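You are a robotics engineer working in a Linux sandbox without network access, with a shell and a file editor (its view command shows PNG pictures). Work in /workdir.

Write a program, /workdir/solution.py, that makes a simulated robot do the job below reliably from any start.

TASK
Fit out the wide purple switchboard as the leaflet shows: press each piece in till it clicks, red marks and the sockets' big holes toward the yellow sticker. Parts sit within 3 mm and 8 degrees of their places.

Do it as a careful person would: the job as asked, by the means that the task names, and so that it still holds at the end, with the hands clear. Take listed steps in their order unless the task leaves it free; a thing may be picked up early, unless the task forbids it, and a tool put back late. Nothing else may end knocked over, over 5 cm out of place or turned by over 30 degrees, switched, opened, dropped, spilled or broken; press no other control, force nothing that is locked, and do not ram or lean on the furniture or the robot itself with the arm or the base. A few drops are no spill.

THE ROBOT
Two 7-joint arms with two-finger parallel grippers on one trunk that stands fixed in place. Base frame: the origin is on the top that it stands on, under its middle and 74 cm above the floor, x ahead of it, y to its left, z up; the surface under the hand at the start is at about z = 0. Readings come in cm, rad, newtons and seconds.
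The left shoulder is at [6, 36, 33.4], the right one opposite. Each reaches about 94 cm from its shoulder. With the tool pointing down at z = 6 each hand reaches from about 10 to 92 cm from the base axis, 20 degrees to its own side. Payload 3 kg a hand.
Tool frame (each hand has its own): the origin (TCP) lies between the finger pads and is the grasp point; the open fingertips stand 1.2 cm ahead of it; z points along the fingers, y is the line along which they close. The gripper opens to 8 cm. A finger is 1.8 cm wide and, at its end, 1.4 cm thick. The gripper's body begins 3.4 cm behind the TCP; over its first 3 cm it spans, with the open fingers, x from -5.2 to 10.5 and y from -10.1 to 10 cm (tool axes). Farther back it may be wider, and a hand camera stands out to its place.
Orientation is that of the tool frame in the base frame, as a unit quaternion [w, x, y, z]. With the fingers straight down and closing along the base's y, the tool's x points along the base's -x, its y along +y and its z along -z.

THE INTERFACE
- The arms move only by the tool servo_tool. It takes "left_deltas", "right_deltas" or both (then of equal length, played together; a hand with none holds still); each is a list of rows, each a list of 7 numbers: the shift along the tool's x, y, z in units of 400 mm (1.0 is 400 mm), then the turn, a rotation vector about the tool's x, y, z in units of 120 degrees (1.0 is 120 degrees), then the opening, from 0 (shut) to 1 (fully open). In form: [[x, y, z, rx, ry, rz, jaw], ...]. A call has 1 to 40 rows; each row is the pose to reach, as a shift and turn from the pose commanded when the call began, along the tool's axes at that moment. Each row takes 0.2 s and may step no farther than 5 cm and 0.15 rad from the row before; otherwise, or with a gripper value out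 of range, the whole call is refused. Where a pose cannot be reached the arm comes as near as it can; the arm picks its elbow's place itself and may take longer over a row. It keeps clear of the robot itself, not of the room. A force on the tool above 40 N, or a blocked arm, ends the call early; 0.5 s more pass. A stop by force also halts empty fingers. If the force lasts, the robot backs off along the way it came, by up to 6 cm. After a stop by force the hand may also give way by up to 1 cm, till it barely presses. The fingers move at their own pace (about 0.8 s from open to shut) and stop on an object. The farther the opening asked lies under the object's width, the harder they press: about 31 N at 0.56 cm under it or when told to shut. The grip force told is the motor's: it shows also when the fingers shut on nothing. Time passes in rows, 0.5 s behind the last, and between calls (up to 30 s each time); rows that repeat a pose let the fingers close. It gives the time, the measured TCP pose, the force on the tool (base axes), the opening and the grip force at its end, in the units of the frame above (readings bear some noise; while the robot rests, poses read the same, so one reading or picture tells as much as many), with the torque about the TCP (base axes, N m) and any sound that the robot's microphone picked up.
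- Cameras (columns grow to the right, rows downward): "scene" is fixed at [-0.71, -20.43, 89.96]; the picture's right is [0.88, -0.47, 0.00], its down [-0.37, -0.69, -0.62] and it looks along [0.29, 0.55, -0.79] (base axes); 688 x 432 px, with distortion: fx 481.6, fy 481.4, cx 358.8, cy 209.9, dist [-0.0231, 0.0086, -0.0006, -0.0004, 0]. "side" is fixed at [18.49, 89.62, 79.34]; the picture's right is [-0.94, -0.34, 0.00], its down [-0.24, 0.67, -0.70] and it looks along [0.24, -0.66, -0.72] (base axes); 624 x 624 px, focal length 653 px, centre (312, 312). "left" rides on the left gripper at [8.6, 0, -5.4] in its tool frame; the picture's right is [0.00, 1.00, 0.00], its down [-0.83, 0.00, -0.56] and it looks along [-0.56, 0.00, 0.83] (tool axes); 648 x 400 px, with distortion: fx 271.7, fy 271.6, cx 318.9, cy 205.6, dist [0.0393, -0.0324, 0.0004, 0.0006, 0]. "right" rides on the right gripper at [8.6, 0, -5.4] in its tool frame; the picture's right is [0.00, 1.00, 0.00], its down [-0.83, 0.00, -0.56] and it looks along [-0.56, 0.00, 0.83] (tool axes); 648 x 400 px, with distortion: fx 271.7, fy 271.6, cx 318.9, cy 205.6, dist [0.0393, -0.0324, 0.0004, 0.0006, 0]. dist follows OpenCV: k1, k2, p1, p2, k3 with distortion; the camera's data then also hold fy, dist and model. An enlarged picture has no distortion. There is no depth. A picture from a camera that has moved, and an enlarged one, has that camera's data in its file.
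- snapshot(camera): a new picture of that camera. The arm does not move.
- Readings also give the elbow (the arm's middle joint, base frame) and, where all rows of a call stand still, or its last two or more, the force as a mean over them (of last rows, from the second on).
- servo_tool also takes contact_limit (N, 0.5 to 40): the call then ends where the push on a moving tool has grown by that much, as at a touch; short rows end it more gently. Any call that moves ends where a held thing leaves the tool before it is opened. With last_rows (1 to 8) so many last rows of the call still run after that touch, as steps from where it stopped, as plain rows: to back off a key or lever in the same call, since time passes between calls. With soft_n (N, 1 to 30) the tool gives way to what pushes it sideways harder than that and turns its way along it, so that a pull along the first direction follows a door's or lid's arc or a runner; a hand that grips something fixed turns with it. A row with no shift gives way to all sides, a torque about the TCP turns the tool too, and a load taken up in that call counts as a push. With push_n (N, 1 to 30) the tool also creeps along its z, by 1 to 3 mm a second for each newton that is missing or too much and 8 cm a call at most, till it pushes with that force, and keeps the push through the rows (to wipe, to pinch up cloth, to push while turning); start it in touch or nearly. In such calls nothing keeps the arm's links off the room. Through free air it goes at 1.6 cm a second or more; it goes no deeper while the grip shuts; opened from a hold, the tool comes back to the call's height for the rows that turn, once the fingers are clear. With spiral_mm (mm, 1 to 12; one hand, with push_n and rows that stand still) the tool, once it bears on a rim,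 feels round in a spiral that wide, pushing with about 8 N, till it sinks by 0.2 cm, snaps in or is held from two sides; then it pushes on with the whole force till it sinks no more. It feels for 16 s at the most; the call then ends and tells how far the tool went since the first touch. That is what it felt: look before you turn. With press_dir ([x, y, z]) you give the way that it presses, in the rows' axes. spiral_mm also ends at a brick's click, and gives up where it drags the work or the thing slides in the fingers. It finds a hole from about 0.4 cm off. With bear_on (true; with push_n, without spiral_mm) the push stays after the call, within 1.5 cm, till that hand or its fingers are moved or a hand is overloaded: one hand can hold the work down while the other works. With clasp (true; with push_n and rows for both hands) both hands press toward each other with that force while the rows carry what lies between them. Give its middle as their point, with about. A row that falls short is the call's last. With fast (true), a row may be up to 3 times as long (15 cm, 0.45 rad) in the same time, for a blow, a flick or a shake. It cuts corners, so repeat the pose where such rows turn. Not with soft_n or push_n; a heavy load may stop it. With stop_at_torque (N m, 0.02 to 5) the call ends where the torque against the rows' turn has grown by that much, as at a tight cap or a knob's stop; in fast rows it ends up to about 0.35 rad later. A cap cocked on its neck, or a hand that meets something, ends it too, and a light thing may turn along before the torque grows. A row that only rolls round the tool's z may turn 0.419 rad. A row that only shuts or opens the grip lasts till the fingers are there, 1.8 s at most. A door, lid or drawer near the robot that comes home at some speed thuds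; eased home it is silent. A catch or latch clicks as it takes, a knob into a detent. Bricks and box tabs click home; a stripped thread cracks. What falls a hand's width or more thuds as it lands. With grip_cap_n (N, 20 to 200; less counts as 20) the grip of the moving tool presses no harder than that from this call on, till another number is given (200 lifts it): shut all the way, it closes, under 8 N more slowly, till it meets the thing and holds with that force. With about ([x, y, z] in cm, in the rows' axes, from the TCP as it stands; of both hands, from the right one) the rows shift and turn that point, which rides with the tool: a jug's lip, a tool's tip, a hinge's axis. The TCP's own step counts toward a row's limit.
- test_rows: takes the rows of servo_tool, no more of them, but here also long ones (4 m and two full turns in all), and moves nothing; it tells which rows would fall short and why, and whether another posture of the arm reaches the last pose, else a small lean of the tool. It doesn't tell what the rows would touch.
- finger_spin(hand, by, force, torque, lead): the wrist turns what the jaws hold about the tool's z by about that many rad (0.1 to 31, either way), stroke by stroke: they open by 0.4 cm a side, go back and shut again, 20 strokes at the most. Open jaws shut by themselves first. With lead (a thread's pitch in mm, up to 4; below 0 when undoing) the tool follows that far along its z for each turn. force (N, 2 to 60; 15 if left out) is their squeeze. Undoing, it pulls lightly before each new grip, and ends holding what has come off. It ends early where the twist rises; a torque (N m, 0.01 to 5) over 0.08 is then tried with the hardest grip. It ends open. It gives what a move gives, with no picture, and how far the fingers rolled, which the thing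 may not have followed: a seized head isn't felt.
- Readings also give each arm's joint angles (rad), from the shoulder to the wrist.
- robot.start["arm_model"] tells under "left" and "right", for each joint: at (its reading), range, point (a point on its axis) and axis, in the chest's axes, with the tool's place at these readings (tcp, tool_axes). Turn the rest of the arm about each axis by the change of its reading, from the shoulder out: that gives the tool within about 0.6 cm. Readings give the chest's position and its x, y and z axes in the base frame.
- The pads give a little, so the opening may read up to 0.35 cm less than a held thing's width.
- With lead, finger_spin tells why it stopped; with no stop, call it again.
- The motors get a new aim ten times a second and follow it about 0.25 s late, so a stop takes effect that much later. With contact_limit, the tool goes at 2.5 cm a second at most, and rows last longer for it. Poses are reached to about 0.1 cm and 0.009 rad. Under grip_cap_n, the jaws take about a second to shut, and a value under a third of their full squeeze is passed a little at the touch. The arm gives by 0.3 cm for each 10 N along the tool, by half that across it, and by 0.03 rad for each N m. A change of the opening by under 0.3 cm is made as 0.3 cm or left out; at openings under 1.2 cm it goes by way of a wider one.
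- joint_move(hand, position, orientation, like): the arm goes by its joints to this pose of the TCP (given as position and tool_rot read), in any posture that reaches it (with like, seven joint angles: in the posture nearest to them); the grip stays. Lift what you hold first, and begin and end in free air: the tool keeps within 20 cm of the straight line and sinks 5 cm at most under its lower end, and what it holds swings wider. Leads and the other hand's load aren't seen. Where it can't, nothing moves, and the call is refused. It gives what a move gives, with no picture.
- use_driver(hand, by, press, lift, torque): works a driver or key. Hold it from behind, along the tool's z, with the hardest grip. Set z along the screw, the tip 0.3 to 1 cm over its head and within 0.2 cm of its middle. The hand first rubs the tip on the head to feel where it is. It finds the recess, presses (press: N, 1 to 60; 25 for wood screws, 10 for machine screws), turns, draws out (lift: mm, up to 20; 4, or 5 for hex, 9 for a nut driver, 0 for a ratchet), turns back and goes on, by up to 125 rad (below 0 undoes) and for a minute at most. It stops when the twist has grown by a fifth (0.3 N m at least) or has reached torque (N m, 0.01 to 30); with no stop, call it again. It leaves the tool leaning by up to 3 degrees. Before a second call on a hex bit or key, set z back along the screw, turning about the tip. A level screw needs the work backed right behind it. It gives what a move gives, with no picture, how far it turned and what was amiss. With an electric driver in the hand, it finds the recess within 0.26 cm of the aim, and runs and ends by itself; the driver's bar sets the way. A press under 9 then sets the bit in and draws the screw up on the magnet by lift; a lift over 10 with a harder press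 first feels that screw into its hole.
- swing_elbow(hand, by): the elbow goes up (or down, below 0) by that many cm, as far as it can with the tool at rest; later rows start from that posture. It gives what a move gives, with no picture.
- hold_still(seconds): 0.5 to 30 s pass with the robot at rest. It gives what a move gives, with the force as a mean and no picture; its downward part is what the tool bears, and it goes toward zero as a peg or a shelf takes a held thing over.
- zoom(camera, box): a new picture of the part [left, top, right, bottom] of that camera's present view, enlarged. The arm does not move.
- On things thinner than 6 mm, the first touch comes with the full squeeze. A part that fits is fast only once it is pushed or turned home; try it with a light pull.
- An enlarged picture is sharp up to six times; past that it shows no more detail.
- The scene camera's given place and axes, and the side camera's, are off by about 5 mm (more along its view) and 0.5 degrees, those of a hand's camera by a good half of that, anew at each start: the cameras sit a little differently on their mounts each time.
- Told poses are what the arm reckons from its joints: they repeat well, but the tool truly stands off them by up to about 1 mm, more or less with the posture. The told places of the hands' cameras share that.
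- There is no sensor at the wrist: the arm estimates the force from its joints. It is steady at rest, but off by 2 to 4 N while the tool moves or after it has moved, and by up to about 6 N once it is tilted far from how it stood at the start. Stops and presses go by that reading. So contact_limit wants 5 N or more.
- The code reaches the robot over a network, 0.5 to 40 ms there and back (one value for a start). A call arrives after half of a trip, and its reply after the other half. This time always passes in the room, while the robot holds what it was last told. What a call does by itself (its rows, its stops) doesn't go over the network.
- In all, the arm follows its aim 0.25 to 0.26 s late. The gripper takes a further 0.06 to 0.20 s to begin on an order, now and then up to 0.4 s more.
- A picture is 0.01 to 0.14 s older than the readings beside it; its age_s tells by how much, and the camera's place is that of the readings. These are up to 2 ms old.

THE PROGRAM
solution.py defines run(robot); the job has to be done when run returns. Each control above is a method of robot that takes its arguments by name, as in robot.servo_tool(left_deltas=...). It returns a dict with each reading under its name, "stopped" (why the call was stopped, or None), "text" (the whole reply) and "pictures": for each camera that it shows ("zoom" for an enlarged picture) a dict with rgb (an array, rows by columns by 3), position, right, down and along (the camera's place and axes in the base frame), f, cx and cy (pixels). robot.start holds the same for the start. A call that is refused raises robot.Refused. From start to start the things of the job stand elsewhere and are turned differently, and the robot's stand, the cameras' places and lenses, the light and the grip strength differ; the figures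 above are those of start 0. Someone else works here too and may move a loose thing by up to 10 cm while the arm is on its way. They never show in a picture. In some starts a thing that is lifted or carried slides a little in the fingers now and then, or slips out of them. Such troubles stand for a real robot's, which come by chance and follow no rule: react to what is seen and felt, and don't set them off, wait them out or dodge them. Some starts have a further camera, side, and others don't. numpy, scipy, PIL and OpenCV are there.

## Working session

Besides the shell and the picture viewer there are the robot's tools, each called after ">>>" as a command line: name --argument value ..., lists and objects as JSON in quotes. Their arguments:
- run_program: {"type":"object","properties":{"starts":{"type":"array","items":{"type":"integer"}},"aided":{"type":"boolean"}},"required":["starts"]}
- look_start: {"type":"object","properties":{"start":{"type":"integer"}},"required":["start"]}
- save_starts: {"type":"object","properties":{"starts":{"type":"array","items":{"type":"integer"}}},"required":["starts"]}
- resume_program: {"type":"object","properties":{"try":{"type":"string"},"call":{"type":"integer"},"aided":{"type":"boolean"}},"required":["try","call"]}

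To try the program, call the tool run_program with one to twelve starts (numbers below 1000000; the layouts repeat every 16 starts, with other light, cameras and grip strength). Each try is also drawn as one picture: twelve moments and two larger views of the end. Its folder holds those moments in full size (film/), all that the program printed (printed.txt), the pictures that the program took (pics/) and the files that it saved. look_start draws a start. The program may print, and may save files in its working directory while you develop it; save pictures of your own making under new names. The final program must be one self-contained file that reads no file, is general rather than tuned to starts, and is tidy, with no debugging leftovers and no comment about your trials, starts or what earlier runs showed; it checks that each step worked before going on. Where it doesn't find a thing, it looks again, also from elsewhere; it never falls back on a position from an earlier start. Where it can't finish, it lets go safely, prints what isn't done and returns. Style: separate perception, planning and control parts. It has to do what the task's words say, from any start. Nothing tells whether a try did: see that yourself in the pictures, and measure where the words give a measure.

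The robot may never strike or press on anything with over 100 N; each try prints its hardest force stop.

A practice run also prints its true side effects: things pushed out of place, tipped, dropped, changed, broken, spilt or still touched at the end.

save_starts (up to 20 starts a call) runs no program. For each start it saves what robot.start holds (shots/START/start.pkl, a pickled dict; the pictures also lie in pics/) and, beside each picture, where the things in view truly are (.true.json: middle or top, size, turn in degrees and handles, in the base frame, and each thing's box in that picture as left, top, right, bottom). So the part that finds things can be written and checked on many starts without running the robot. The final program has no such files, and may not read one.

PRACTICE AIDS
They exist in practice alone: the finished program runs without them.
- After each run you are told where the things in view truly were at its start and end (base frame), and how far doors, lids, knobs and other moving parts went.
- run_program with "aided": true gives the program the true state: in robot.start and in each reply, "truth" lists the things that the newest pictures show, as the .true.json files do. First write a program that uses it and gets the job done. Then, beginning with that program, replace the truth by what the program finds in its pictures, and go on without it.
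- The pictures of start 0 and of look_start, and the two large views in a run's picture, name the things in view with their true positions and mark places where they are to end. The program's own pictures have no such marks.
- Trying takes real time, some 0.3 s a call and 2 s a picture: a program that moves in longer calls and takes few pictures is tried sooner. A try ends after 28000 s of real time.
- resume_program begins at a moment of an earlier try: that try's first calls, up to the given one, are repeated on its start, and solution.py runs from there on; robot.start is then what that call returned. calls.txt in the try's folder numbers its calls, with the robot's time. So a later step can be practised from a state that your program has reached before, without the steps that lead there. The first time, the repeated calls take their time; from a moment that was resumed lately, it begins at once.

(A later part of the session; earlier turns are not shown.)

```bash
cd /workdir; cat src/e_find.py
```

```text
# ======================================================================================================
# Perception: finding the things
# ======================================================================================================

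def camera_mount(view, opening):
    """The mount that puts the fingers' pads where the view shows them, or None."""
    tool, pads, axes = view.told @ inverse(CAMERA), pad_shape(opening), view.told[:3, :3]
    frames = [pose(depth * axes[:, 2]) @ tool for depth in span(1.8, 0.2)]
    fits = [refine(pads, frame, [view], [1] * 3 + [0.004] * 3, (0.25, 0.15, 0.08, 0.04, 0.04), prior=tool)
            for frame in sweep(pads, frames, grid(span(1.2, 0.1), span(1.2, 0.1), [0]) @ axes.T, [view], 0.1)]
    fit = max(fits, key=lambda fit: fit.seen)
    return inverse(view.told) @ tool @ inverse(fit.frame) @ view.frame if fit.support > 0.75 else None


def ramp(value, zero, one):
    return np.clip((value - zero) / (one - zero), 0, 1)


def hue(rgb, tint):
    """How much of the tint the colours have, whatever their brightness."""
    return rgb @ (tint - tint.mean()).astype(np.float32) / (rgb.mean(-1) + 10)


def visible(points, view, screens):
    seen = view.shows(points)
    for frame, boxes in screens:
        seen &= ~hidden(points, view.eye, frame, boxes, 0.1).any(1)
    return seen


def colours(points, views, screens):
    return np.concatenate([view.colour(points)[visible(points, view, screens)] for view in views])


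def likeness(kind, frame, views, screens=()):
    """0 to 1: how well the worst of the kind's spots has its colour. Red and blue ones are allowed some glare."""
    found = {name: colours(carry(frame, spots), views, screens) for name, spots in kind.spots.items()}
    if not all(map(len, found.values())):
        return 0.0
    white = np.percentile(found["pale"], 80, axis=0) + 1 if "pale" in found else np.full(3, 150.0)
    worst = ramp(abs(hue(white, BLUE)), 0.7, 0.45) * ramp(abs(hue(white, PURPLE)), 0.3, 0.2)
    for name, rgb in found.items():
        rgb = 150 * rgb / white
        red, blue, light = hue(rgb, RED), hue(rgb, BLUE), rgb.mean(1) / 150
        grey = ramp(abs(red), 0.45, 0.25)
        marked = ramp(red, 0.1, 0.45)
        scores = {"red": 0.8 * marked.max() + 0.2 * marked.mean(), "blue": ramp(blue.mean(), 0.2, 0.55),
                  "dark": grey * ramp(light, 0.95, 0.6), "grey": grey,
                  "pale": np.minimum(ramp(light, 0.35, 0.75), ramp(abs(red), 0.3, 0.1))}
        worst = min(worst, scores[name].min())
    return float(worst)


def stands_out(kind, frame, views, screens):
    """0 to 1: whether the face differs from what lies round it, on every side that shows but one."""
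    if kind is KNOB:
        return 1.0
    steps, half = [], np.r_[kind.size, 0] / 2
    for out in (X, Y, -X, -Y):
        rim = Z * kind.top + half * out + span(0.6, 0.3)[:, None] * half * np.cross(Z, out)
        inside, outside = (colours(carry(frame, rim + offset * out), views, screens) for offset in (-0.22, 1.0))
        if len(inside) and len(outside):
            inside, outside = np.median(inside, axis=0), np.median(outside, axis=0)
            steps.append((inside - outside) @ (BLUE if kind is FUSE else PALE) / (inside.mean() + 10))
    scores = ramp(np.sort(steps), 0.03, 0.15)
    return float(scores[1] * (0.6 + 0.4 * scores[0])) if len(steps) > 2 else 0.0


SURE, LIKELY = 0.6, 0.3                     # scores of a part that is found, and of one worth a closer look
LYING = (1, 1, 0.001, 0.001, 0.001, 0.3)    # the doubt in the pose of a thing that stands on a known level


def lookalikes(kind):
    """The kinds with the same outline, this one first."""
    return [kind] + [other for other in KINDS if other is not kind and (other.size, other.top) == (kind.size, kind.top)]


def recognise(kind, frame, views, screens=(), doubt=LYING):
    """The part whose outline is near the frame. Its colours tell whether it is of another kind or turned round."""
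    reaches = (0.4, 0.25, 0.15, 0.1)
    frame = refine(kind.shape, frame, views, doubt, reaches, screens).frame
    options = [(other, frame @ turn) for other in lookalikes(kind) for turn in other.turns()]
    looks = [likeness(*option, views, screens) for option in options]
    kind, frame = options[np.argmax(looks) if max(looks) > looks[0] + 0.1 else 0]
    fit = refine(kind.shape, frame, views, doubt, reaches[1:], screens)
    looks = likeness(kind, fit.frame, views, screens) * stands_out(kind, fit.frame, views, screens)
    outline = fit.support * ramp(fit.seen, 8, 20)
    return Part(kind, fit.frame, outline * looks, outline)


def part_near(kind, frame, views, reach, swing, screens=(), doubt=LYING):
    """The part that lies within reach and swing of where one of this kind is expected."""
    step = max(reach / 10, 0.15)
    frames = [frame @ level((0, 0, 0), yaw) for yaw in span(swing, 10 * DEG)]
    starts = sweep(kind.shape, frames, grid(span(reach, step), span(reach, step), [0]), views, step, screens, keep=3)
    parts = [recognise(kind, start, views, screens, doubt) for start in starts]
    return max(parts, key=lambda part: part.score + part.outline)


def pointing(kind, fit, view):
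    """The fit; that of a knob turned to the line through the middle of its red mark."""
    if kind is not KNOB:
        return fit
    across, along = span(0.56, 0.02), np.arange(0.25, 1.05, 0.02)
    points = carry(fit.frame, grid(across, along, [KNOB.top])).reshape(len(across), len(along), 3)
    red = view.at(view.project(points)) @ RED
    low, high = np.percentile(red, (10, 87))
    red = ramp((red - low) / (high - low + 1e-6), 0.25, 0.75) + 1e-9
    middles = across @ red / red.sum(0)
    slope, offset = np.polyfit(along, middles, 1)
    straight = np.std(middles - slope * along - offset) < 0.015 and abs(slope) < 0.4
    return replace(fit, frame=fit.frame @ pose(turn=rot(2, -np.arctan(slope)))) if straight else fit


def part_in_hand(kind, hold, view, opening):
    """The fit of the held part, which may have slid along the pads or turned between them."""
    tool = view.told @ inverse(CAMERA)
    axes, screens, expected = tool[:3, :3], [(tool, finger_boxes(opening))], tool @ hold
    doubt = (0.3, 0.015, 0.3, 0.012, 0.05, 0.3 if kind is KNOB else 0.012)
    slides = grid(span(0.9, 0.1), [0], span(0.7, 0.1)) @ axes.T
    starts = sweep(kind.silhouette, [expected], slides, [view], 0.1, screens)
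    fits = [refine(kind.silhouette, start, [view], doubt, (0.15, 0.1, 0.06, 0.04, 0.04), screens, axes, expected)
            for start in [expected] + starts]
    return pointing(kind, max(fits, key=lambda fit: fit.seen * (1 - 0.15 * apart(fit.frame, expected)[0])), view)


def part_in_place(kind, seat, view, screens):
    """The fit of a part that stands in its place, however deep; if that is poor, of one that leans in it."""
    doubt = (0.04, 0.04, 1, 0.02, 0.02, 0.2 if kind is KNOB else 0.03)
    best = max((refine(kind.body, raised(seat, height), [view], doubt, (0.12, 0.08, 0.04, 0.04), screens)
                for height in np.arange(0, kind.sink, 0.12)), key=lambda fit: fit.support)
    if best.support > 0.65:
        return pointing(kind, best, view)
    starts = [raised(seat, kind.sink - depth) @ pose(turn=rot(axis, lean * DEG))
              for depth, axis, lean in itertools.product((0.3, 0.55, 0.8), (0, 1), (-10, 10))]
    leaning = max((refine(kind.body, start, [view], (0.1, 0.1, 0.5, 0.1, 0.1, 0.05), (0.25, 0.15, 0.08, 0.04), screens)
                   for start in starts), key=lambda fit: fit.support)
    return pointing(kind, leaning if leaning.support > best.support + 0.15 else best, view)


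def on_the_top(board):
    return level((*board[:2, 3], BOARD_SIZE[2]), yaw_of(board))


def board_near(frame, fitted, views, reach, swing, screens=()):
    """The fit of the board within reach and swing of the frame."""
    shape, step = assembly(tuple(fitted)), max(reach / 12, 0.2)
    frames = [frame @ level((0, 0, 0), yaw) for yaw in span(swing, 2 * DEG)]
    starts = sweep(shape, frames, grid(span(reach, step), span(reach, step), [0]), views, step, screens, keep=2)
    doubt, reaches = (2, 2, 0.3, 0.008, 0.008, 0.1), [r for r in (0.6, 0.4, 0.2, 0.1, 0.06, 0.04) if r <= 2 * step]
    return max((refine(shape, start, views, doubt, reaches, screens) for start in starts), key=lambda fit: fit.seen)


def board_tracked(frame, fitted, view, screens):
    """The fit of the board, which may have slid a little since the same camera saw it whole."""
    doubt = (0.3, 0.3, 0.04, 0.002, 0.002, 0.02)
    return refine(assembly(tuple(fitted)), frame, [view], doubt, (0.3, 0.2, 0.1, 0.06, 0.04), screens)


class Overhead:
    """The views from one point, laid flat onto a level plane."""
    CORNER, EXTENT = np.array([-8.0, -45.0]), np.array([80, 125])

    def __init__(self, views, height, cell):
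        self.eye, self.cell = views[0].eye, cell
        xs, ys = (low + np.arange(0, extent, cell) for low, extent in zip(self.CORNER, self.EXTENT))
        self.points = grid(xs, ys, [height]).reshape(len(xs), len(ys), 3)
        self.rgb = np.zeros(self.points.shape, np.float32)
        for view in views:
            smooth = cv2.GaussianBlur(view.rgb, (0, 0), 0.4 * cell * view.focal[0] / (self.eye[2] - height))
            inside = view.shows(self.points, 0)
            self.rgb[inside] = view.at(view.project(self.points), smooth)[inside]

    def under(self, point, top, level_height):
        """Where a thing stands on that level if its top, this high over it, shows at the point."""
        stretch = (level_height + top - self.eye[2]) / (point[..., 2:] - self.eye[2])
        return self.eye + (point - self.eye) * stretch - Z * top

    def peaks(self, score, least, spacing):
        reach = 2 * int(spacing / self.cell) + 1
        found = np.argwhere((score >= cv2.dilate(score, np.ones((reach, reach)))) & (score > least))
        return sorted(map(tuple, found), key=lambda index: -score[index])

    def blobs(self, tint, radius, least):
        """Points that have more of the tint than their surroundings."""
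        near, far = (cv2.GaussianBlur(hue(self.rgb, tint), (0, 0), r / self.cell) for r in (radius, 5 * radius))
        return [self.points[index] for index in self.peaks(near - far, least, 2)]

    def rectangles(self, signal, size, least):
        """Middles and yaws of the rectangles of this size in which the signal is higher than round them."""
        side = int(np.hypot(*signal.shape))
        middle = np.array(signal.shape[::-1]) / 2
        smooth = cv2.GaussianBlur(signal, (0, 0), 1)
        best, yaws = np.zeros_like(signal), np.zeros_like(signal)
        for yaw in range(0, 90, 5):
            warp = cv2.getRotationMatrix2D(middle, -yaw, 1)
            warp[:, 2] += side / 2 - middle
            image = cv2.warpAffine(smooth, warp, (side, side))
            slopes = [cv2.Sobel(image, cv2.CV_32F, *order, scale=1 / 8) for order in ((0, 1), (1, 0))]
            steep = cv2.magnitude(*slopes)
            rises = [slope * slope * slope / (steep * steep * (steep + 0.04) + 1e-9) for slope in slopes]
            for quarter in (0, 1):
                rows, columns = np.roll(size, quarter) / self.cell
                lines = (cv2.blur(rises[0], (int(0.4 * columns) * 2 + 1, 1)),
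                         cv2.blur(rises[1], (1, int(0.4 * rows) * 2 + 1)))
                sides = [sign * np.roll(lines[axis], sign * round(length / 2), axis)
                         for axis, length in enumerate((rows, columns)) for sign in (1, -1)]
                score = sum(sides) / 6 + functools.reduce(np.minimum, sides) / 3
                score = cv2.warpAffine(score, warp, signal.shape[::-1], flags=cv2.WARP_INVERSE_MAP | cv2.INTER_LINEAR)
                yaws[score > best] = (yaw + 90 * quarter) * DEG
                best = np.maximum(best, score)
        return [(self.points[index], yaws[index]) for index in self.peaks(best, least, min(size) / 2)]


def find_board(views, fitted, screens):
    plan = Overhead(views, BOARD_SIZE[2], 0.5)
    outlines = plan.rectangles(hue(plan.rgb, PURPLE), BOARD_SIZE[:2], 0.2)[:2]
    fits = [board_near(level(point, yaw + half_turn), fitted, views, 1.5, 4 * DEG, screens)
            for point, yaw in outlines for half_turn in (0, np.pi)]
    return max((fit for fit in fits if fit.support > 0.5), key=lambda fit: fit.seen, default=None)


def find_leaflets(sights, board):
    """The poses of the leaflets that stand along the far side of the top. Behind the board a poorer fit will do."""
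    views, screens = [view for views, _ in sights for view in views], [fingers for _, fingers in sights]
    fits, shifts, lean = [], grid(span(12, 0.8), span(8, 0.8), [0]), pose(turn=rot(0, LEAFLET_SLOPE))
    for y in range(-64, 100, 16):
        frames = [level((50, y, 0), yaw - np.pi / 2) @ lean for yaw in span(9 * DEG, 3 * DEG)]
        fits += [refine(LEAFLET, frame, views, (3, 3, 0.01, 0.003, 0.003, 0.1), (2, 1.5, 1.5), screens, slack=0.9)
                 for frame in sweep(LEAFLET, frames, shifts, views, 0.8, screens, keep=2)]
    leaflets = []
    for fit in sorted(fits, key=lambda fit: -fit.seen * fit.support):
        least = 0.5 if abs(fit.frame[1, 3] - board[1, 3]) < 15 else 0.72
        if fit.support > least and fit.seen > 60 and all(apart(fit.frame, other)[0] > 40 for other in leaflets):
            leaflets.append(fit.frame)
    return leaflets


def find_parts(views, screens, height=0.0):
    """The parts that stand on the level of this height. screens are the known things that hide some of it."""
    plan = Overhead(views, height + 1.9, 0.14)
    parts = []

    def showing(point):
        shown = [view for view in views if view.shows(point + span(3, 3)[:, None] * (1, 1, 0), 0).any()]
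        return shown if any(visible(point[None], view, screens)[0] for view in shown) else []

    light = np.log(plan.rgb[..., 1] + 20)
    for kinds in ((BLANK,), (SOCKET, REGULATOR)):
        for (point, yaw), kind in itertools.product(plan.rectangles(light, kinds[0].size, 0.3)[:40], kinds):
            if showing(point):
                frame = level(plan.under(point, kind.top, height), yaw)
                parts.append(recognise(kind, frame, showing(point), screens))
    plates = [part for part in parts if part.score > LIKELY]
    for kind, points, swing in ((KNOB, plan.blobs(RED, 0.2, 0.12), 0), (FUSE, plan.blobs(BLUE, 0.6, 0.2), np.pi / 2)):
        points = [point for point in points if showing(point) and not any(plate.covers(point, 0) for plate in plates)]
        parts += [part_near(kind, pose(plan.under(point, kind.top, height)), showing(point), 1.2, swing, screens)
                  for point in points[:20]]
    return parts


@functools.cache
def attitudes(kind, tilts, step=15 * DEG):
    """Poses about the kind's middle with these tilts, leaving out those that have the same outline."""
    period = 1 if kind is KNOB else 6 if kind.size == SQUARE else 12
    found = []
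    for tilt in np.radians(tilts):
        headings = np.linspace(0, 2 * np.pi, max(int(2 * np.pi * np.sin(tilt) / step), 1), endpoint=False)
        spins = range(0, period, 6 if len(tilts) < 5 and len(headings) > 1 else 1)
        found += [pose(turn=rot(2, heading) @ rot(0, tilt) @ rot(2, spin * step)) @ pose(-Z * kind.crown / 2)
                  for heading in headings for spin in spins]
    return found


def nearby(things, point, reach=9):
    kept = [(frame, boxes[Solids([(frame, boxes)]).distances(point[None])[0] < reach]) for frame, boxes in things]
    return [(frame, boxes) for frame, boxes in kept if len(boxes)]


def odd_spots(views, screens, board):
    """Points on the top or the board where something shows that is not known."""
    plan = Overhead(views, 1.2, 0.4)
    smooth = np.clip(plan.rgb, 0, 255).astype(np.uint8)
    contrast = abs(np.log((smooth + 10.0) / (cv2.medianBlur(smooth, 31) + 10.0))).max(-1)
    odd = cv2.erode(((contrast > 0.15) & (smooth.max(-1) > 0)).astype(np.uint8), np.ones((2, 2)))
    points = plan.points[odd > 0]
    lifted = plan.under(points, 0, board[2, 3] + 1)
    aboard = (abs(carry(inverse(board), lifted)[:, :2]) < np.divide(BOARD_SIZE[:2], 2) + 1).all(1)
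    points = np.where(aboard[:, None], lifted, points)
    for frame, boxes in screens:
        points = points[~hidden(points, plan.eye, frame, boxes, 0.4).any(1)]
    crowd = (cdist(points, points) < 2).sum(1)
    spots = np.zeros((0, 3))
    for point in points[np.argsort(-crowd)][np.sort(crowd)[::-1] >= 8]:
        if (np.linalg.norm(spots - point, axis=1) > 3.2).all():
            spots = np.vstack([spots, point])
    return spots


def colour_of_top(views, screens, board):
    around = carry(board, grid(span(20, 2), span(14, 2), [-BOARD_SIZE[2]]))
    return np.median(colours(around, views, screens), axis=0) + 1


def tone(kind, frame, views, screens, top):
    """0 to 1: whether what shows at the frame is pale, dark or blue as the kind is, against the top's colour."""
    x, y = np.divide(kind.size, 2) - (0.75 if kind is KNOB else 0.45)
    height = kind.top - (0.8 if kind in (KNOB, FUSE) else PLATE / 2)
    rgb = colours(carry(frame, grid((-x, 0, x), (-y, 0, y), [height])), views, screens) / top
    if not len(rgb):
        return 0.0
    light, grey = rgb.mean(1), ramp(np.ptp(rgb, axis=1) / (rgb.mean(1) + 0.1), 0.5, 0.3)
    shares = {KNOB: grey * ramp(light, 1.2, 0.85), FUSE: ramp(hue(100 * rgb, BLUE), 0.15, 0.45)}
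    return float(ramp(shares.get(kind, grey * ramp(light, 1.0, 1.3)).mean(), 0.2, 0.75))


def glimpse(kind, point, views, screens, top):
    """The part of this kind that may lie near the point, upright or not, in views from afar."""
    views, screens = [view for view in views if view.shows(point[None], -20)[0]], nearby(screens, point)
    frames = [pose(point) @ attitude for attitude in attitudes(kind, (0, 72, 180))]
    parts = []
    for start in sweep(kind.contour, frames, grid(span(2.1, 0.3), span(2.1, 0.3), [0]), views, 0.3, keep=3):
        fit = refine(kind.contour, start, views, (1, 1, 0.5, 0.2, 0.2, 0.2), (0.4, 0.3, 0.2), screens, slack=0.08)
        looks = 0.3 + 0.7 * tone(kind, fit.frame, views, screens, top)
        parts.append(Part(kind, fit.frame, fit.support * ramp(fit.seen, 10, 26) * looks))
    return max(parts, key=lambda part: part.score)


def has_gone(part, sights):
    """Whether views that should show the part do not. A sight is the views from one point with their screens."""
    corners, scores = part.kind.bounds(part.frame), []
    for views, screens in sights:
        if np.any([visible(corners, view, screens) for view in views], axis=0).all():
            seen = part_near(part.kind, part.frame, views, 0.6, 0, screens)
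            scores.append(max(seen.outline - 0.15, seen.score) * (apart(seen.frame, part.frame)[0] < 1))
    return max(scores, default=1) < 0.35


def is_known(part, world):
    """Whether the part is just a second sighting of a loose or fitted one."""
    others = world.loose + [Part(place.kind, world.board @ pose(place.point)) for place in world.fitted]
    return any(np.linalg.norm((other.middle - part.middle)[:2]) < 1.2 for other in others
               if (other.kind in (KNOB, FUSE)) == (part.kind in (KNOB, FUSE)))


def find_leads(views, screens, world):
    """Glimpses of what may be the missing parts. Those far from where one was last seen count for less."""
    def remoteness(points):
        return cdist(np.reshape(points, (-1, 3))[:, :2], np.reshape(world.last_seen, (-1, 3))[:, :2]).min(1, initial=40)

    spots, top = odd_spots(views, screens, world.board), colour_of_top(views, screens, world.board)
    kinds = {(kind.size, kind.top): kind for kind in world.missing_kinds()}.values()
    nearest = spots[np.argsort(remoteness(spots))[:120]]
    leads = [glimpse(kind, spot, views, screens, top) for spot in nearest for kind in kinds]
    return [replace(lead, score=lead.score - remoteness(lead.middle)[0] / 80)
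            for lead in leads if not is_known(lead, world)]


def can_rest(kind, frame, things, world):
    """0 to 1: whether a part at the frame touches the top or the things, and enters nothing but an open place."""
    points = carry(frame, kind.corners)
    holes = [Part(place.kind, world.board @ pose(place.point)) for place in world.open_places()]
    clear = np.array([not any(hole.covers(point, 0) for hole in holes) for point in points])
    gaps = np.minimum(Solids(things).distances(points).min(1), points[:, 2])
    return float(ramp(gaps[clear].min(initial=0), -0.8, -0.35) * ramp(gaps.min(), 1.2, 0.6))


def stray_fits(kind, starts, views, screens, rating):
    """The best few fits from these starts, and from those turned over or stood level."""
    def fitted(start, doubt=(2, 2, 2, 0.3, 0.3, 0.3)):
        return refine(kind.contour, start, views, doubt, (0.5, 0.4, 0.25, 0.15, 0.1), screens, slack=0.08)

    fits = [fitted(fit.frame) for fit in sorted(map(fitted, starts), key=rating, reverse=True)[:8]]
    fits += [fitted(fit.frame @ kind.turned_over) for fit in fits[:4]]
    return fits + [fitted(level(carry(fit.frame, Z * kind.top) * (1, 1, 0), yaw_of(fit.frame)), LYING)
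                   for fit in fits if tilt_of(fit.frame) < 20 * DEG and abs(fit.frame[2, 3]) < 0.7]


def bore_shown(frame, views, screens):
    """0 to 1: how well the bore of a knob at the frame shows in its underside."""
    underside = frame @ pose(turn=rot(1, np.pi))
    facing = [view for view in views if unit(view.eye - frame[:3, 3]) @ underside[:3, 2] > 0.25]
    fit = refine(KNOB_BORE, underside, facing, [0.1] * 3 + [0.01] * 3, (0.2, 0.1), screens, slack=0.05)
    return float(ramp(fit.support, 0.45, 0.8))


def stray_part(kind, fit, views, screens):
    """The part of the fit, turned as its marks tell where its face shows, and resting on or over the top."""
    frame, looks = raised(fit.frame, max(-lowest(fit.frame, kind.shape.boxes), 0)), 0.7
    facing = [view for view in views if unit(view.eye - carry(frame, Z * kind.top)) @ frame[:3, 2] > 0.3]
    if facing:
        turns = [fit.frame @ turn for turn in kind.turns()]
        verdict = max if kind is FUSE else np.median
        scores = [verdict([likeness(kind, turn, [view], screens) for view in facing]) for turn in turns]
        shaded = tilt_of(frame) > 45 * DEG
        frame, looks = frame @ kind.turns()[np.argmax(scores)], max(*scores, looks * shaded)
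    if facing and kind is KNOB:
        frame = refine(kind.shape, frame, facing, [0.001] * 5 + [0.3], (0.3, 0.15, 0.1), screens, frame[:3, :3]).frame
    if kind is KNOB:
        looks *= ramp(tilt_of(frame) / DEG, 105, 95) * (1 - bore_shown(fit.frame @ kind.turned_over, views, screens))
        looks = max(looks, bore_shown(fit.frame, views, screens))
    outline = fit.support * ramp(fit.seen / np.sqrt(len(views)), 12, 30)
    return Part(kind, frame, outline * (0.3 + 0.7 * looks), fit.support)


def stray_again(part, views, screens):
    """The stray part as further close views show it. They may tell that a knob's ends were mixed up."""
    kind, doubt = part.kind, (0.2, 0.2, 0.1, 0.03, 0.03, 0.05)
    fit = refine(kind.contour, part.frame, views, doubt, (0.4, 0.25, 0.15, 0.1), screens, slack=0.08)
    frame = fit.frame if apart(fit.frame, part.frame)[0] > 0.3 else part.frame
    if kind is KNOB and bore_shown(fit.frame @ kind.turned_over, views, screens) > 0.5:
        frame = frame @ kind.turned_over
    return Part(kind, frame, fit.support if fit.seen else 1)


def part_astray(kind, point, views, world):
    """The part of this kind that lies near the point in any attitude, from close views from several sides."""
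    things = world.large_things() + world.small_things()
    shape, screens, every_way = kind.contour, nearby(things, point), attitudes(kind, tuple(range(0, 181, 15)))

    def rating(fit):
        return fit.seen * fit.support * can_rest(kind, fit.frame, things, world)

    starts = []
    for view in (views[0], views[-1]):
        frames = [pose(point) @ attitude for attitude in every_way]
        across = sweep(shape, frames, grid(span(2.4, 0.4), span(2.4, 0.4), [0]), [view], 0.5, keep=60)
        starts += sweep(shape, across, span(2.4, 0.3)[:, None] * unit(point - view.eye), views, 0.4, screens, keep=30)
    fits = stray_fits(kind, starts, views, screens, rating)
    best = max(fits, key=rating)
    if 0.4 < best.support < 0.9:
        frames = [pose(Part(kind, best.frame).middle) @ attitude for attitude in every_way]
        starts = sweep(shape, frames, grid(*[span(0.3, 0.3)] * 3), views, 0.3, screens, keep=40)
        fits += stray_fits(kind, starts, views, screens, rating)
    rated = []
    for fit in fits:
        part = stray_part(kind, fit, views, screens)
        part.score *= can_rest(kind, fit.frame, things, world)
        rated.append((part.score * fit.seen * (1 if part.stray else 1.2), part))
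    return max(rated, key=lambda entry: entry[0])[1]


def likeliest(parts, kinds):
    """For each of the kinds the best of the parts that does not lie where a better one does."""
    chosen, taken, wanted = [], [], list(kinds)
    for part in sorted(parts, key=lambda part: -part.score):
        if part.score > LIKELY and all(not other.covers(part.frame[:3, 3], 1.0) for other in taken):
            taken.append(part)
            if part.kind in wanted:
                wanted.remove(part.kind)
                chosen.append(part)
    return chosen


def find_clutter(sights, fixed, world):
    """Points where the strongly coloured things of other jobs may stand: no view shows the bare top behind them."""
    points = grid(np.arange(0, 68), np.arange(-45, 80), (2.5, 4, 5.5))
    views, screens = [view for views, _ in sights for view in views], [fingers for _, fingers in sights]
    known = fixed + world.large_things() + world.small_things()
    top = colour_of_top(views, known + screens, world.board)
    coloured, bare = np.zeros((2, len(points)), bool)
    for view in views:
        index = np.flatnonzero(view.shows(points) & ~bare)
        if len(index):
            rgb = view.colour(points[index]) / top
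            strong = (np.ptp(rgb, axis=1) > 0.6 * rgb.mean(1) + 0.05) & (rgb[:, 1] < rgb.max(1))
            index, strong = (values[visible(points[index], view, screens)] for values in (index, strong))
            bare[index[~strong]] = True
            index = index[strong]
            behind = view.eye + (points[index] - view.eye) * view.eye[2] / (view.eye[2] - points[index, 2:])
            explained = [hidden(behind, view.eye, frame, boxes, 1.2).any(1) for frame, boxes in known]
            coloured[index[~np.any(explained, axis=0)]] = True
    return points[coloured & ~bare]
```

```bash
cd /workdir; cat src/b_shapes.py src/c_world.py; cat dev/lib.py
```

```text
# ======================================================================================================
# The shapes of the things
# ======================================================================================================

# A tint weighs red, green and blue so that a surface scores higher than what usually lies around it.
PALE = np.array([-0.2, 1.0, -0.1])
DARK = np.array([-0.3, -0.4, -0.3])
RED = np.array([1.0, -1.0, 0.0])
BLUE = np.array([-1.0, 0.0, 1.0])
PURPLE = np.array([0.3, -1.0, 0.8])
YELLOW = np.array([0.5, 0.5, -1.0])


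class Shape:
    """A rigid thing as boxes, which hide and block, and as samples along the edges that a picture shows."""

    def __init__(self):
        self.boxes = np.zeros((0, 2, 3))
        self.edges = np.zeros((0, 19))

    def edge(self, point, along, faces, tint, radius=0.0, printed=False, weight=1.0):
        """One sample: faces are the normals of the two faces that meet there, radius is their rounding."""
        row = np.r_[point, along, faces[0], faces[1], tint, radius, printed, weight, len(self.boxes)]
        self.edges = np.vstack([self.edges, row])

    def line(self, start, end, faces, tint, step=0.25, **kind):
        start, end = np.asarray(start, float), np.asarray(end, float)
        count = max(2, int(np.linalg.norm(end - start) / step))
        for share in (np.arange(count) + 0.5) / count:
            self.edge(start + share * (end - start), unit(end - start), faces, tint, **kind)
        return self

    def solid(self, centre, size):
        self.boxes = np.concatenate([self.boxes, [[centre, np.divide(size, 2)]]])
        return self

    def add(self, other, shift):
        edges = other.edges.copy()
        edges[:, :3] += shift
        edges[:, -1] += len(self.boxes)
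        self.edges = np.vstack([self.edges, edges])
        self.boxes = np.concatenate([self.boxes, other.boxes + [shift, (0, 0, 0)]])
        return self

    def only(self, keep):
        """The same thing with some of its edges."""
        shape = Shape()
        shape.boxes, shape.edges = self.boxes, self.edges[keep]
        return shape

    def box(self, size, bottom, top, tint, radius=0.1, **kind):
        centre = Z * (bottom + top) / 2
        core = np.array([size[0], size[1], top - bottom]) / 2 - radius
        for axis, s, t in itertools.product(range(3), (-1, 1), (-1, 1)):
            along, one, other = np.roll(np.eye(3), -axis, axis=0)
            middle = centre + core * (s * one + t * other)
            if core[axis] > 0.25:
                reach = (core[axis] - 0.05) * along
                self.line(middle - reach, middle + reach, (s * one, t * other), tint, radius=radius, **kind)
        return self.solid(centre, (size[0], size[1], top - bottom))

    def cylinder(self, radius, bottom, top, tint, rounding):
        rims = [(top - rounding, Z, rounding)] + [(0, -Z, 0)] * (bottom == 0)
        for (height, face, bevel), angle in itertools.product(rims, np.arange(0, 2 * np.pi, 0.18 / radius)):
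            out, along = rot(2, angle).T[:2]
            self.edge((radius - bevel) * out + height * Z, along, (out, face), tint, bevel)
        for s, t in itertools.product((-1, 1), (-1, 1)):
            self.line(Z * (bottom + 0.1), Z * (top - 0.25), (s * X, t * Y), tint, step=0.15, radius=radius)
        return self.solid(Z * (bottom + top) / 2, (1.7 * radius, 1.7 * radius, top - bottom))

    def rectangle(self, centre, size, tint, hole=False, **kind):
        """A mark of this tint on a top face, or a hole in a face of this tint."""
        half = np.array([size[0], size[1], 0]) / 2
        for out in (X, Y, -X, -Y):
            along = np.cross(Z, out)
            middle, reach = centre + half * out, 0.85 * half * along
            self.line(middle - reach, middle + reach, (-out if hole else out, Z), tint, printed=not hole, **kind)
        return self

    def bore(self, centre, radius):
        for angle in np.arange(8) * np.pi / 4:
            out, along = rot(2, angle).T[:2]
            self.edge(centre + radius * out, along, (out, Z), DARK, printed=True, weight=0.5)
        return self


PLATE = 0.35
NARROW, SQUARE = (2.7, 5.8), (5.6, 5.4)


def plated(size, top, body_tint=PALE):
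    body = (2.2, 3.6) if size == NARROW else (3.8, 3.8)
    return Shape().box(body, 0, top - PLATE, body_tint).box(size, top - PLATE, top, PALE)


def socket_shape():
    shape = plated(SQUARE, 1.6).bore(np.array([0, 1.14, 1.6]), 0.28)
    for side, (x, y, radius) in itertools.product((-1, 1), ((0.86, -0.33, 0.22), (0.9, -1.18, 0.2), (2.37, 0, 0.18))):
        shape.bore(np.array([side * x, y, 1.6]), radius)
    return shape


def regulator_shape():
    shape = plated(SQUARE, 2.75, DARK).rectangle(np.array([0, 2.09, 2.76]), (0.84, 0.84), RED, step=0.15)
    return shape.cylinder(0.3, 2.75, 3.95, YELLOW, 0.1)


def holder_shape():
    return plated(NARROW, 1.7).rectangle(Z * 1.7, (1.27, 2.67), PALE, hole=True)


def switch_shape():
    shape = plated(NARROW, 1.7).bore(np.array([0, 2.4, 1.7]), 0.195).bore(np.array([0, -2.4, 1.7]), 0.195)
    notched = (shape.edges[:, 2] < 0.2) & (abs(shape.edges[:, 4]) > 0.5) & (abs(abs(shape.edges[:, 1]) - 0.85) < 0.5)
    shape.edges = shape.edges[~notched]
    shape.rectangle(np.array([0, 1.04, 2.1]), (1.22, 0.46), RED, step=0.15)
    return shape.solid(Z * 1.9, (1.55, 2.7, 0.4))


def neon_shape():
    return plated(NARROW, 1.7).box((1.9, 3.8), 1.7, 2.2, RED, 0.2)


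def knob_shape():
    shape = Shape().cylinder(1.3, 0, 1.8, DARK, 0.15)
    return shape.rectangle(np.array([0, 0.66, 1.81]), (0.4, 1.16), RED, step=0.1)


def fuse_shape():
    return Shape().box((1.2, 2.6), 0, 1.3, YELLOW, 0.05, weight=0.5).box((1.8, 3.6), 1.3, 2.7, BLUE, 0.2)


@dataclass(eq=False)
class Kind:
    """A kind of part. Its frame has the origin under its middle and y toward its mark."""
    name: str
    shape: Shape
    size: tuple        # of the face that the fingers hold
    top: float         # height of that face
    sink: float        # how far the part goes into its place
    marked: bool       # whether it has a right way round
    straddle: float    # opening of the fingers that press it home
    crown: float       # height of what they press on
    grip: float        # height of the point that is held
    spots: dict        # points on its top, by their colour, that tell its kind and which way it lies

    def body(self):
        """Its shape without the marks, which are less exact than the outline."""
        return self.shape.only((self.shape.edges[:, 16] == 0) | (self is KNOB))

    def contour(self):
        """Every other sample of its outline, for searching. The glossy knob may show lighter than the ground."""
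        shape = self.silhouette if self is KNOB else self.shape
        return shape.only(np.flatnonzero(shape.edges[:, 16] == 0)[::2])

    def silhouette(self):
        """The body as it shows against any background."""
        shape = self.body.only(np.arange(len(self.body.edges)))
        shape.edges[:, 12:15] *= shape.edges[:, 16:17]
        return shape

    def corners(self):
        """Points round the upper and lower faces of its boxes."""
        rim = grid((-1, 0, 1), (-1, 0, 1), (-1, 1))
        return np.concatenate([centre + rim * half for centre, half in self.shape.boxes])

    @property
    def foot(self):
        """Size and height of where the fingers hold it from behind."""
        centre, half = self.shape.boxes[0]
        return (self.size if self is KNOB else tuple(2 * half[:2])), min(2 * centre[2] - 1.1, 1.0)

    @property
    def toppling(self):
        """The tilt beyond which it may fall over when it is let go."""
        return 0.65 * np.arctan(min(self.foot[0]) / (1.25 * self.top))

    @property
    def turned_over(self):
        """The pose in which its outline is much the same, but upside down."""
        return pose(Z * (self.top if self is KNOB else 2 * self.top - PLATE), rot(1, np.pi))

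    def turns(self):
        """The turns under which its outline stays the same but its marks do not."""
        count = (12 if self is KNOB else 4 if self.size == SQUARE else 2) if self.marked else 1
        return [level((0, 0, 0), 2 * np.pi * i / count) for i in range(count)]

    def bounds(self, frame, margin=0.0):
        x, y = np.divide(self.size, 2) + margin
        return carry(frame, grid((-x, x), (-y, y), (0, self.crown)))


SOCKET = Kind("socket", socket_shape(), SQUARE, 1.6, 1.25, True, 1.6, 1.6, 1.35, {
    "dark": grid([0], [1.14], [1.6]).tolist() + grid((-0.88, 0.88), (-0.33, -1.18), [1.6]).tolist(),
    "pale": grid((-1.7, 1.7), (-1.9, 1.9), [1.6]).tolist() + grid([0], (-1.14, 0, 2.09), [1.6]).tolist()})
REGULATOR = Kind("regulator", regulator_shape(), SQUARE, 2.75, 2.4, True, 2.0, 2.75, 2.15, {
    "red": [(0, 2.09, 2.76)], "pale": grid((-2.2, 2.2), (-2.1, 2.1), [2.75])})
PLATE_ENDS = grid((-0.75, 0.75), (-2.45, 2.45), [1.7]).tolist()
HOLDER = Kind("fuse holder", holder_shape(), NARROW, 1.7, 1.35, False, 2.6, 1.7, 1.52, {
    "dark": grid([0], (-0.5, 0, 0.5), [1.7]), "pale": PLATE_ENDS})
SWITCH = Kind("switch", switch_shape(), NARROW, 1.7, 1.35, True, 3.4, 1.7, 1.52, {
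    "red": grid((-0.3, 0.3), [1.04], [2.1]), "pale": PLATE_ENDS + grid([0], (-0.9, 0), [2.1]).tolist()})
BLANK = Kind("blank", plated(NARROW, 1.7), NARROW, 1.7, 1.35, False, 1.6, 1.7, 1.52, {
    "pale": PLATE_ENDS + grid([0], span(2.4, 0.1), [1.7]).tolist() + grid(span(1, 0.1), [0], [1.7]).tolist()})
NEON = Kind("neon indicator", neon_shape(), NARROW, 1.7, 1.35, False, 0, 2.2, 1.52, {
    "red": grid(span(0.9, 0.1), [0], [2.15]), "pale": grid((-0.75, 0.75), (-2.6, 2.6), [1.7])})
KNOB = Kind("knob", knob_shape(), (2.6, 2.6), 1.8, 1.18, True, 0, 1.8, 1.25, {
    "red": grid([0], (0.45, 0.9), [1.81]), "grey": grid((-0.7, 0.7), (-0.4, 0.5), [1.8]).tolist() + [(0, -0.7, 1.8)]})
FUSE = Kind("fuse", fuse_shape(), (1.8, 3.6), 2.7, 1.3, False, 0, 2.7, 2.0, {
    "blue": grid((-0.4, 0.4), (-1.2, 0, 1.2), [2.7])})
KINDS = (SOCKET, REGULATOR, HOLDER, SWITCH, BLANK, NEON, KNOB, FUSE)
KNOB_BORE = Shape().bore(np.zeros(3), 0.33)

# The board's frame has its origin in the middle of its top and y toward the sticker.
BOARD_SIZE = (28.0, 16.0, 5.0)
STICKER = np.array([0, 7.07, 0.0])


@dataclass(eq=False)
class Place:
    """Where a part belongs: the middle of its underside, in the board's frame."""
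    kind: Kind
    point: tuple
    on: Kind = None    # the part that takes it, if not the board itself

    def targets(self):
        return [level(self.point, yaw) for yaw in ((0,) if self.kind.marked else (0, np.pi))]


LEAFLET_STEPS = [
    [Place(SOCKET, (-5.1, 3, -1.25)), Place(SOCKET, (1.8, 3, -1.25))],
    [Place(REGULATOR, (9.1, 3, -2.4)), Place(HOLDER, (-10.8, 3, -1.35))],
    [Place(SWITCH, (3.6 * i, -4, -1.35)) for i in range(-2, 3)],
    [Place(BLANK, (10.8, -4, -1.35)), Place(NEON, (-10.8, -4, -1.35))],
    [Place(KNOB, (9.1, 3, 0.37), REGULATOR), Place(FUSE, (-10.8, 3, -0.95), HOLDER)],
]
PLACES = [place for step in LEAFLET_STEPS for place in step]


def board_shape():
    shape = Shape().rectangle(STICKER, (6.02, 1.12), YELLOW, step=0.4)
    for place in PLACES:
        if place.on is None:
            size = (2.27, 3.67) if place.kind.size == NARROW else (3.87, 3.87)
            shape.rectangle(np.array([place.point[0], place.point[1], 0]), size, -PURPLE, step=0.3)
    for out in (X, Y, -X, -Y):
        half, along = np.divide(BOARD_SIZE, 2), np.cross(Z, out)
        shape.line(half * out - (half - 1) * along, half * out + (half - 1) * along, (out, Z), PURPLE, step=0.6)
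    return shape.solid(-Z * BOARD_SIZE[2] / 2, BOARD_SIZE)


BOARD = board_shape()


@functools.cache
def assembly(places):
    """The board with these places filled."""
    shape = Shape().add(BOARD, (0, 0, 0))
    for place in places:
        part = place.kind.shape
        shape.add(part.only(abs(part.edges[:, 2] - place.kind.top) < 0.11), place.point)
    return shape


# The leaflet leans back; its frame has the origin in the middle of its foot line and y up the sheet.
LEAFLET_SIZE, LEAFLET_SLOPE, LEAFLET_DEPTH = (42.0, 30.6), 60 * DEG, 19.3
LEAFLET = Shape().rectangle(Y * LEAFLET_SIZE[1] / 2, LEAFLET_SIZE, PALE, step=0.8)
LEAFLET.solid((0, LEAFLET_SIZE[1] / 2, -10), (*LEAFLET_SIZE, 20))

# The hand, in the tool's frame.
TIP, FULL_OPENING, CAMERA_SLANT = 1.3, 8.0, 34.23 * DEG
PAD_HALF, PAD_BACK, PAD_FRONT = 0.837, -0.508, 1.055
CAMERA = pose((8.62, 0, -5.42), rot(1, -CAMERA_SLANT) @ rot(2, np.pi / 2))


def pad_shape(opening):
    """Those edges of the fingers' black pads that the hand's camera sees."""
    shape, half, back, front = Shape(), PAD_HALF, PAD_BACK, PAD_FRONT
    for side in (-1, 1):
        seam, heel, near, far = side * (opening / 2 + np.array([0.973, 0.827, 0.25, 0.65]))
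        shape.line((half, seam, -0.4), (half, seam, 0.7), (side * Y, X), DARK, step=0.06, printed=True)
        shape.line((-0.7, heel, back), (0.7, heel, back), (side * Y, -Z), DARK, step=0.1, printed=True)
        shape.line((half, near, front), (half, far, front), (Z, X), DARK, step=0.04, printed=True)
        shape.line((-half, near, back), (-half, far, back), (-X, -Z), DARK, step=0.04, printed=True)
    return shape


def finger_boxes(opening):
    """Each finger as three boxes that grow thicker toward the hand."""
    rows = [(0.35, 1.8, 0.2, 1.5, 1.9), (-1.05, 2.0, 0.8, 1.95, 0.9), (-2.45, 2.1, 0.9, 2.5, 1.9)]
    return np.array([[(0, side * (opening + inner + outer) / 2, z), (width / 2, (outer - inner) / 2, length / 2)]
                     for side in (-1, 1) for z, width, inner, outer, length in rows])


HAND_BOXES = (Shape().solid((0, 0, -5), (4.2, 20.4, 3.2)).solid((0, 0, -8.6), (6.4, 20.8, 4.4))
              .solid((8.8, 0, -6.9), (3.6, 3.4, 4.4)).solid((5, 0, -9.5), (8, 3.6, 3))
              .solid((-3.9, 0, -5.9), (2.7, 3.4, 4.2)).boxes)


def hand_boxes(opening):
    return np.concatenate([HAND_BOXES, finger_boxes(opening)])


# The arm stretched upward from its shoulder: the three spans between its joints, and balls that cover its links
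# (link, x, y, z, radius). Link 0 is the foot. Round the foot and the wrist the robot keeps more room than they take.
UPPER_ARM, FOREARM, WRIST = np.array([[8.25, 0, 31.6], [-8.25, 0, 38.4], [-8.8, 0, 20.7]])
ARM_BALLS = np.array([
    (0, 0, 0, -30, 7.8), (0, 0, 0, -23.4, 8.9), (0, -8, 0, -29, 8.5),
    (1, 0, -8, 0, 5.8), (1, 0, -3, 0, 5.8), (1, 0, -2, -7, 5.8), (1, 0, 0, -12, 5.8), (1, 0, 0, -17, 5.8),
    (2, 0, 3, 0, 5.8), (2, 0, 8, 0, 5.8), (2, 0, 2, 7, 5.8), (2, 0, 0, 12, 5.8), (2, 0, 0, 17, 5.8),
    (3, 0, 0, 21.6, 5.8), (3, 2, 1, 26, 5.5), (3, 8.2, 6, 31.6, 6.3), (3, 8.2, 2, 31.6, 6.3),
    (4, 8.2, -2, 31.6, 6.3), (4, 8.2, -6, 31.6, 6.3), (4, 0, 0, 41.1, 5.8), (4, 2, -1, 37, 5.5),
    (5, 0, 0, 47, 5.8), (5, 0, 4.5, 52, 5), (5, 0, 8, 57, 3.7), (5, 0, 9, 62, 3.7),
    (5, 0, 5, 70, 5.6), (5, 0, 8, 70, 5.2),
    (6, 0, 0, 70, 8), (6, -8.8, 0, 66, 5.2), (6, -8.8, 0, 71, 5), (7, -8.8, 0, 77, 4.8)])
FOOT = Shape().solid((-3, 0, -21), (20, 14, 25)).boxes

# What the arms keep clear of round the work: the top, the camera's mast, the sides of the cell and its far corner.
FIXTURES = (Shape().solid((0, 0, -10), (400, 400, 20)).solid((0, 0, 2), (9, 9, 4)).solid((0, 0, 6), (5, 5, 6))
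            .solid((-2.5, 0, 9.7), (19, 5.5, 2)).solid((-4.5, 0, 25), (11, 5, 30)).solid((-12, 0, 70), (16, 5, 60))
            .solid((-15, -10, 92), (36, 28, 10)).solid((0, -110, 50), (400, 100, 200))
            .solid((0, 145, 50), (400, 100, 200)).solid((-80, 0, 50), (100, 400, 200))
            .solid((96, 130, 14), (100, 100, 28)).boxes)


@dataclass(eq=False)
class Part:
    kind: Kind
    frame: np.ndarray
    score: float = 1.0      # how well its outline and colours were seen
    outline: float = 1.0    # how well its outline alone was

    @property
    def stray(self):
        """Whether it lies any other way than upright on the top."""
        return tilt_of(self.frame) > 3 * DEG or abs(self.frame[2, 3]) > 0.3

    @property
    def middle(self):
        return carry(self.frame, Z * self.kind.crown / 2)

    def covers(self, point, margin):
        return (abs(carry(inverse(self.frame), point)[:2]) < np.divide(self.kind.size, 2) + margin).all()


def stands_in(kind, seat, frame):
    """Whether a part at the frame is in the place with this seat, upright and the right way round."""
    error = inverse(seat) @ frame
    return (np.linalg.norm(error[:2, 3]) < 0.45 and error[2, 3] < kind.sink - 0.1
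            and abs(yaw_of(error)) < 7 * DEG and tilt_of(error) < 16 * DEG)


@dataclass
class World:
    """What the program knows of the room."""
    board: np.ndarray = None
    leaflets: list = field(default_factory=list)
    loose: list = field(default_factory=list)
    fitted: list = field(default_factory=list)
    last_seen: list = field(default_factory=list)
    bumps: list = field(default_factory=list)
    clutter: np.ndarray = field(default_factory=lambda: np.zeros((0, 3)))

    def open_places(self):
        return [place for place in PLACES if place not in self.fitted]

    def missing_kinds(self):
        """The kinds of which fewer parts are known than are still wanted."""
        wanted, known = [place.kind for place in self.open_places()], [part.kind for part in self.loose]
        return [kind for kind in KINDS if wanted.count(kind) > known.count(kind)]

    def lose(self, part, point):
        """Forgets where the part is, but for a point near which to look for it."""
        self.loose = [other for other in self.loose if other is not part]
        self.last_seen.append(point)

    def large_things(self):
        things = [(leaflet, LEAFLET.boxes) for leaflet in self.leaflets]
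        return things + ([(self.board, assembly(tuple(self.fitted)).boxes)] if self.board is not None else [])

    def small_things(self, without=()):
        return [(part.frame, part.kind.shape.boxes) for part in self.loose if part not in without]
import glob,pickle,json,sys,time,os
for _f in sorted(glob.glob('/workdir/src/*.py')): exec(compile(open(_f).read(),_f,'exec'),globals())
np.set_printoptions(precision=3,suppress=True,linewidth=170)
def load(run,name):
    d=dict(pickle.load(open(f'/workdir/runs/{run}/log.pkl','rb'))[name]); d['rgb']=cv2.imread(f'/workdir/runs/{run}/{name}.png')[...,::-1]; return d
def loadpic(path):
    d={k:np.array(v) if isinstance(v,list) else v for k,v in json.load(open(path+'.json')).items()}; d['rgb']=cv2.imread(path+'.png')[...,::-1]; return d
def draw(view,items,path=None,gain=1.):
    im=np.clip(view.rgb[...,::-1]*gain,0,255).astype(np.uint8).copy()
    for it in items:
        o=Outline(it[0],it[1],view,it[2] if len(it)>2 else ())
        if not len(o.points): continue
        off,st=o.measure(.04)
        for u,f,s in zip(o.pixels,off,st):
            cv2.circle(im,(int(round(u[0]*16)),int(round(u[1]*16))),20,(0,255,0) if s>.3 and abs(f)<1 else (0,255,255) if s>.3 else (0,0,255),-1,cv2.LINE_AA,4)
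    if path: cv2.imwrite(path,im)
    return im
def desc(F): return f'{F[:3,3]} yaw {yaw_of(F)/DEG:.2f} tilt {tilt_of(F)/DEG:.2f}'
CAM=CAMERA
from truth import things
NAMES={'blue fuse':FUSE,'clip-in blank':BLANK,'clip-in socket':SOCKET,'clip-in switch':SWITCH,'fan regulator':REGULATOR,'fuse holder':HOLDER,'neon indicator':NEON,'regulator knob':KNOB}
def start_of(s): return pickle.load(open(f'/workdir/shots/{s}/start.pkl','rb'))
def leaflet_at(x,y,yaw): return level((x,y,0),yaw*DEG)@pose(-Y*9.65,rot(0,LEAFLET_SLOPE))
def true_world(s):
    w=World()
    for t in things(s):
        c=t['centre']
        if t['name'] in NAMES: w.loose.append(Part(NAMES[t['name']],level((*c[:2],0),t['yaw']*DEG)))
        elif t['name']=='wide purple switchboard': w.board=level((*c[:2],5),t['yaw']*DEG)
        elif t['name']=='switchboard leaflet': w.leaflets=[leaflet_at(*c[:2],t['yaw']),leaflet_at(c[0]+1.5,max(c[1]-64.3,-54.6),-90)]
    if not w.leaflets: w.leaflets=[leaflet_at(56.9,9.5,-90),leaflet_at(56.9,-50.5,-90)]
    return w
def survey_views(run,k):
    log=pickle.load(open(f'{run}/log.pkl','rb')); vs=[]
    for i in range(4):
        d=log[f'v{k}_{i}']; T=d['told']
        vs.append(View(dict(rgb=cv2.imread(f'{run}/v{k}_{i}.png')[...,::-1],position=T[:3,3],right=T[:3,0],down=T[:3,1],along=T[:3,2],f=d['focal'][0],fy=d['focal'][1],cx=d['middle'][0]+.5,cy=d['middle'][1]+.5),d['mount']))
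    return vs,[(d['tool'],finger_boxes(d['opening']))]
def zview(run,n):
    run=run if run.startswith('/') else '/workdir/runs/'+run
    d=pickle.load(open(f'{run}/views.pkl','rb'))[f'z{n:04d}']; T=d['told']
    v=View(dict(rgb=cv2.imread(f'{run}/z{n:04d}.jpg')[...,::-1],position=T[:3,3],right=T[:3,0],down=T[:3,1],along=T[:3,2],f=d['focal'][0],fy=d['focal'][1],cx=d['middle'][0]+.5,cy=d['middle'][1]+.5),d['mount'])
    v.tool,v.opening,v.mount=d['tool'],d['opening'],d['mount']
    return v
def big(view,items,box,k,path,gain=1.3):
    x0,y0,x1,y1=box
    im=cv2.resize(np.clip(view.rgb[y0:y1,x0:x1,::-1]*gain,0,255).astype(np.uint8),None,fx=k,fy=k,interpolation=cv2.INTER_CUBIC)
    for (shape,frame),col in zip(items,((0,255,0),(0,0,255),(255,255,0))):
        for u in Outline(shape,frame,view).pixels:
            u=(u-(x0,y0)+.5)*k-.5; cv2.circle(im,(int(round(u[0]*16)),int(round(u[1]*16))),24,col,-1,cv2.LINE_AA,4)
    cv2.imwrite(path,im)
import re
def events(run,what):
    """(call, kind, place, line) for log lines that hold what"""
    kind=place=None; out=[]
    for line in open(f'/workdir/runs/{run}/debug.txt'):
        m=re.search(r'=========== (.*?) (\(.*?\))',line)
        if m: kind=[k for k in KINDS if k.name==m[1]][0]; place=[p for p in PLACES if str(p.point[:2])[:-1] in m[2] and p.kind is kind][0]
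        if what in line: out.append((int(line[1:5]),kind,place,line))
    return out
def logged(line):
    m=re.search(r'\[([-\d. ]+)\] y([-\d.]+) t',line[22:]); return level(np.array(m[1].split(),float),float(m[2])*DEG)
```

```bash
cd /workdir/runs/042_start76; python3 -c "
import cv2,numpy as np
ims=[cv2.imread(f'z{n:04d}.jpg') for n in (266,297,299,301)]
ims=[cv2.resize(i,(640,int(640*i.shape[0]/i.shape[1]))) for i in ims]
h=max(i.shape[0] for i in ims)
ims=[np.pad(i,((0,h-i.shape[0]),(0,0),(0,0))) for i in ims]
cv2.imwrite('/tmp/a.png',np.vstack([np.hstack(ims[:2]),np.hstack(ims[2:])]))"; grep -n "leaflet" debug.txt | head
```

```text
31:      leaflets [array([47.42,  9.55]), array([ 48.98, -54.4 ])] (22.5s)
```

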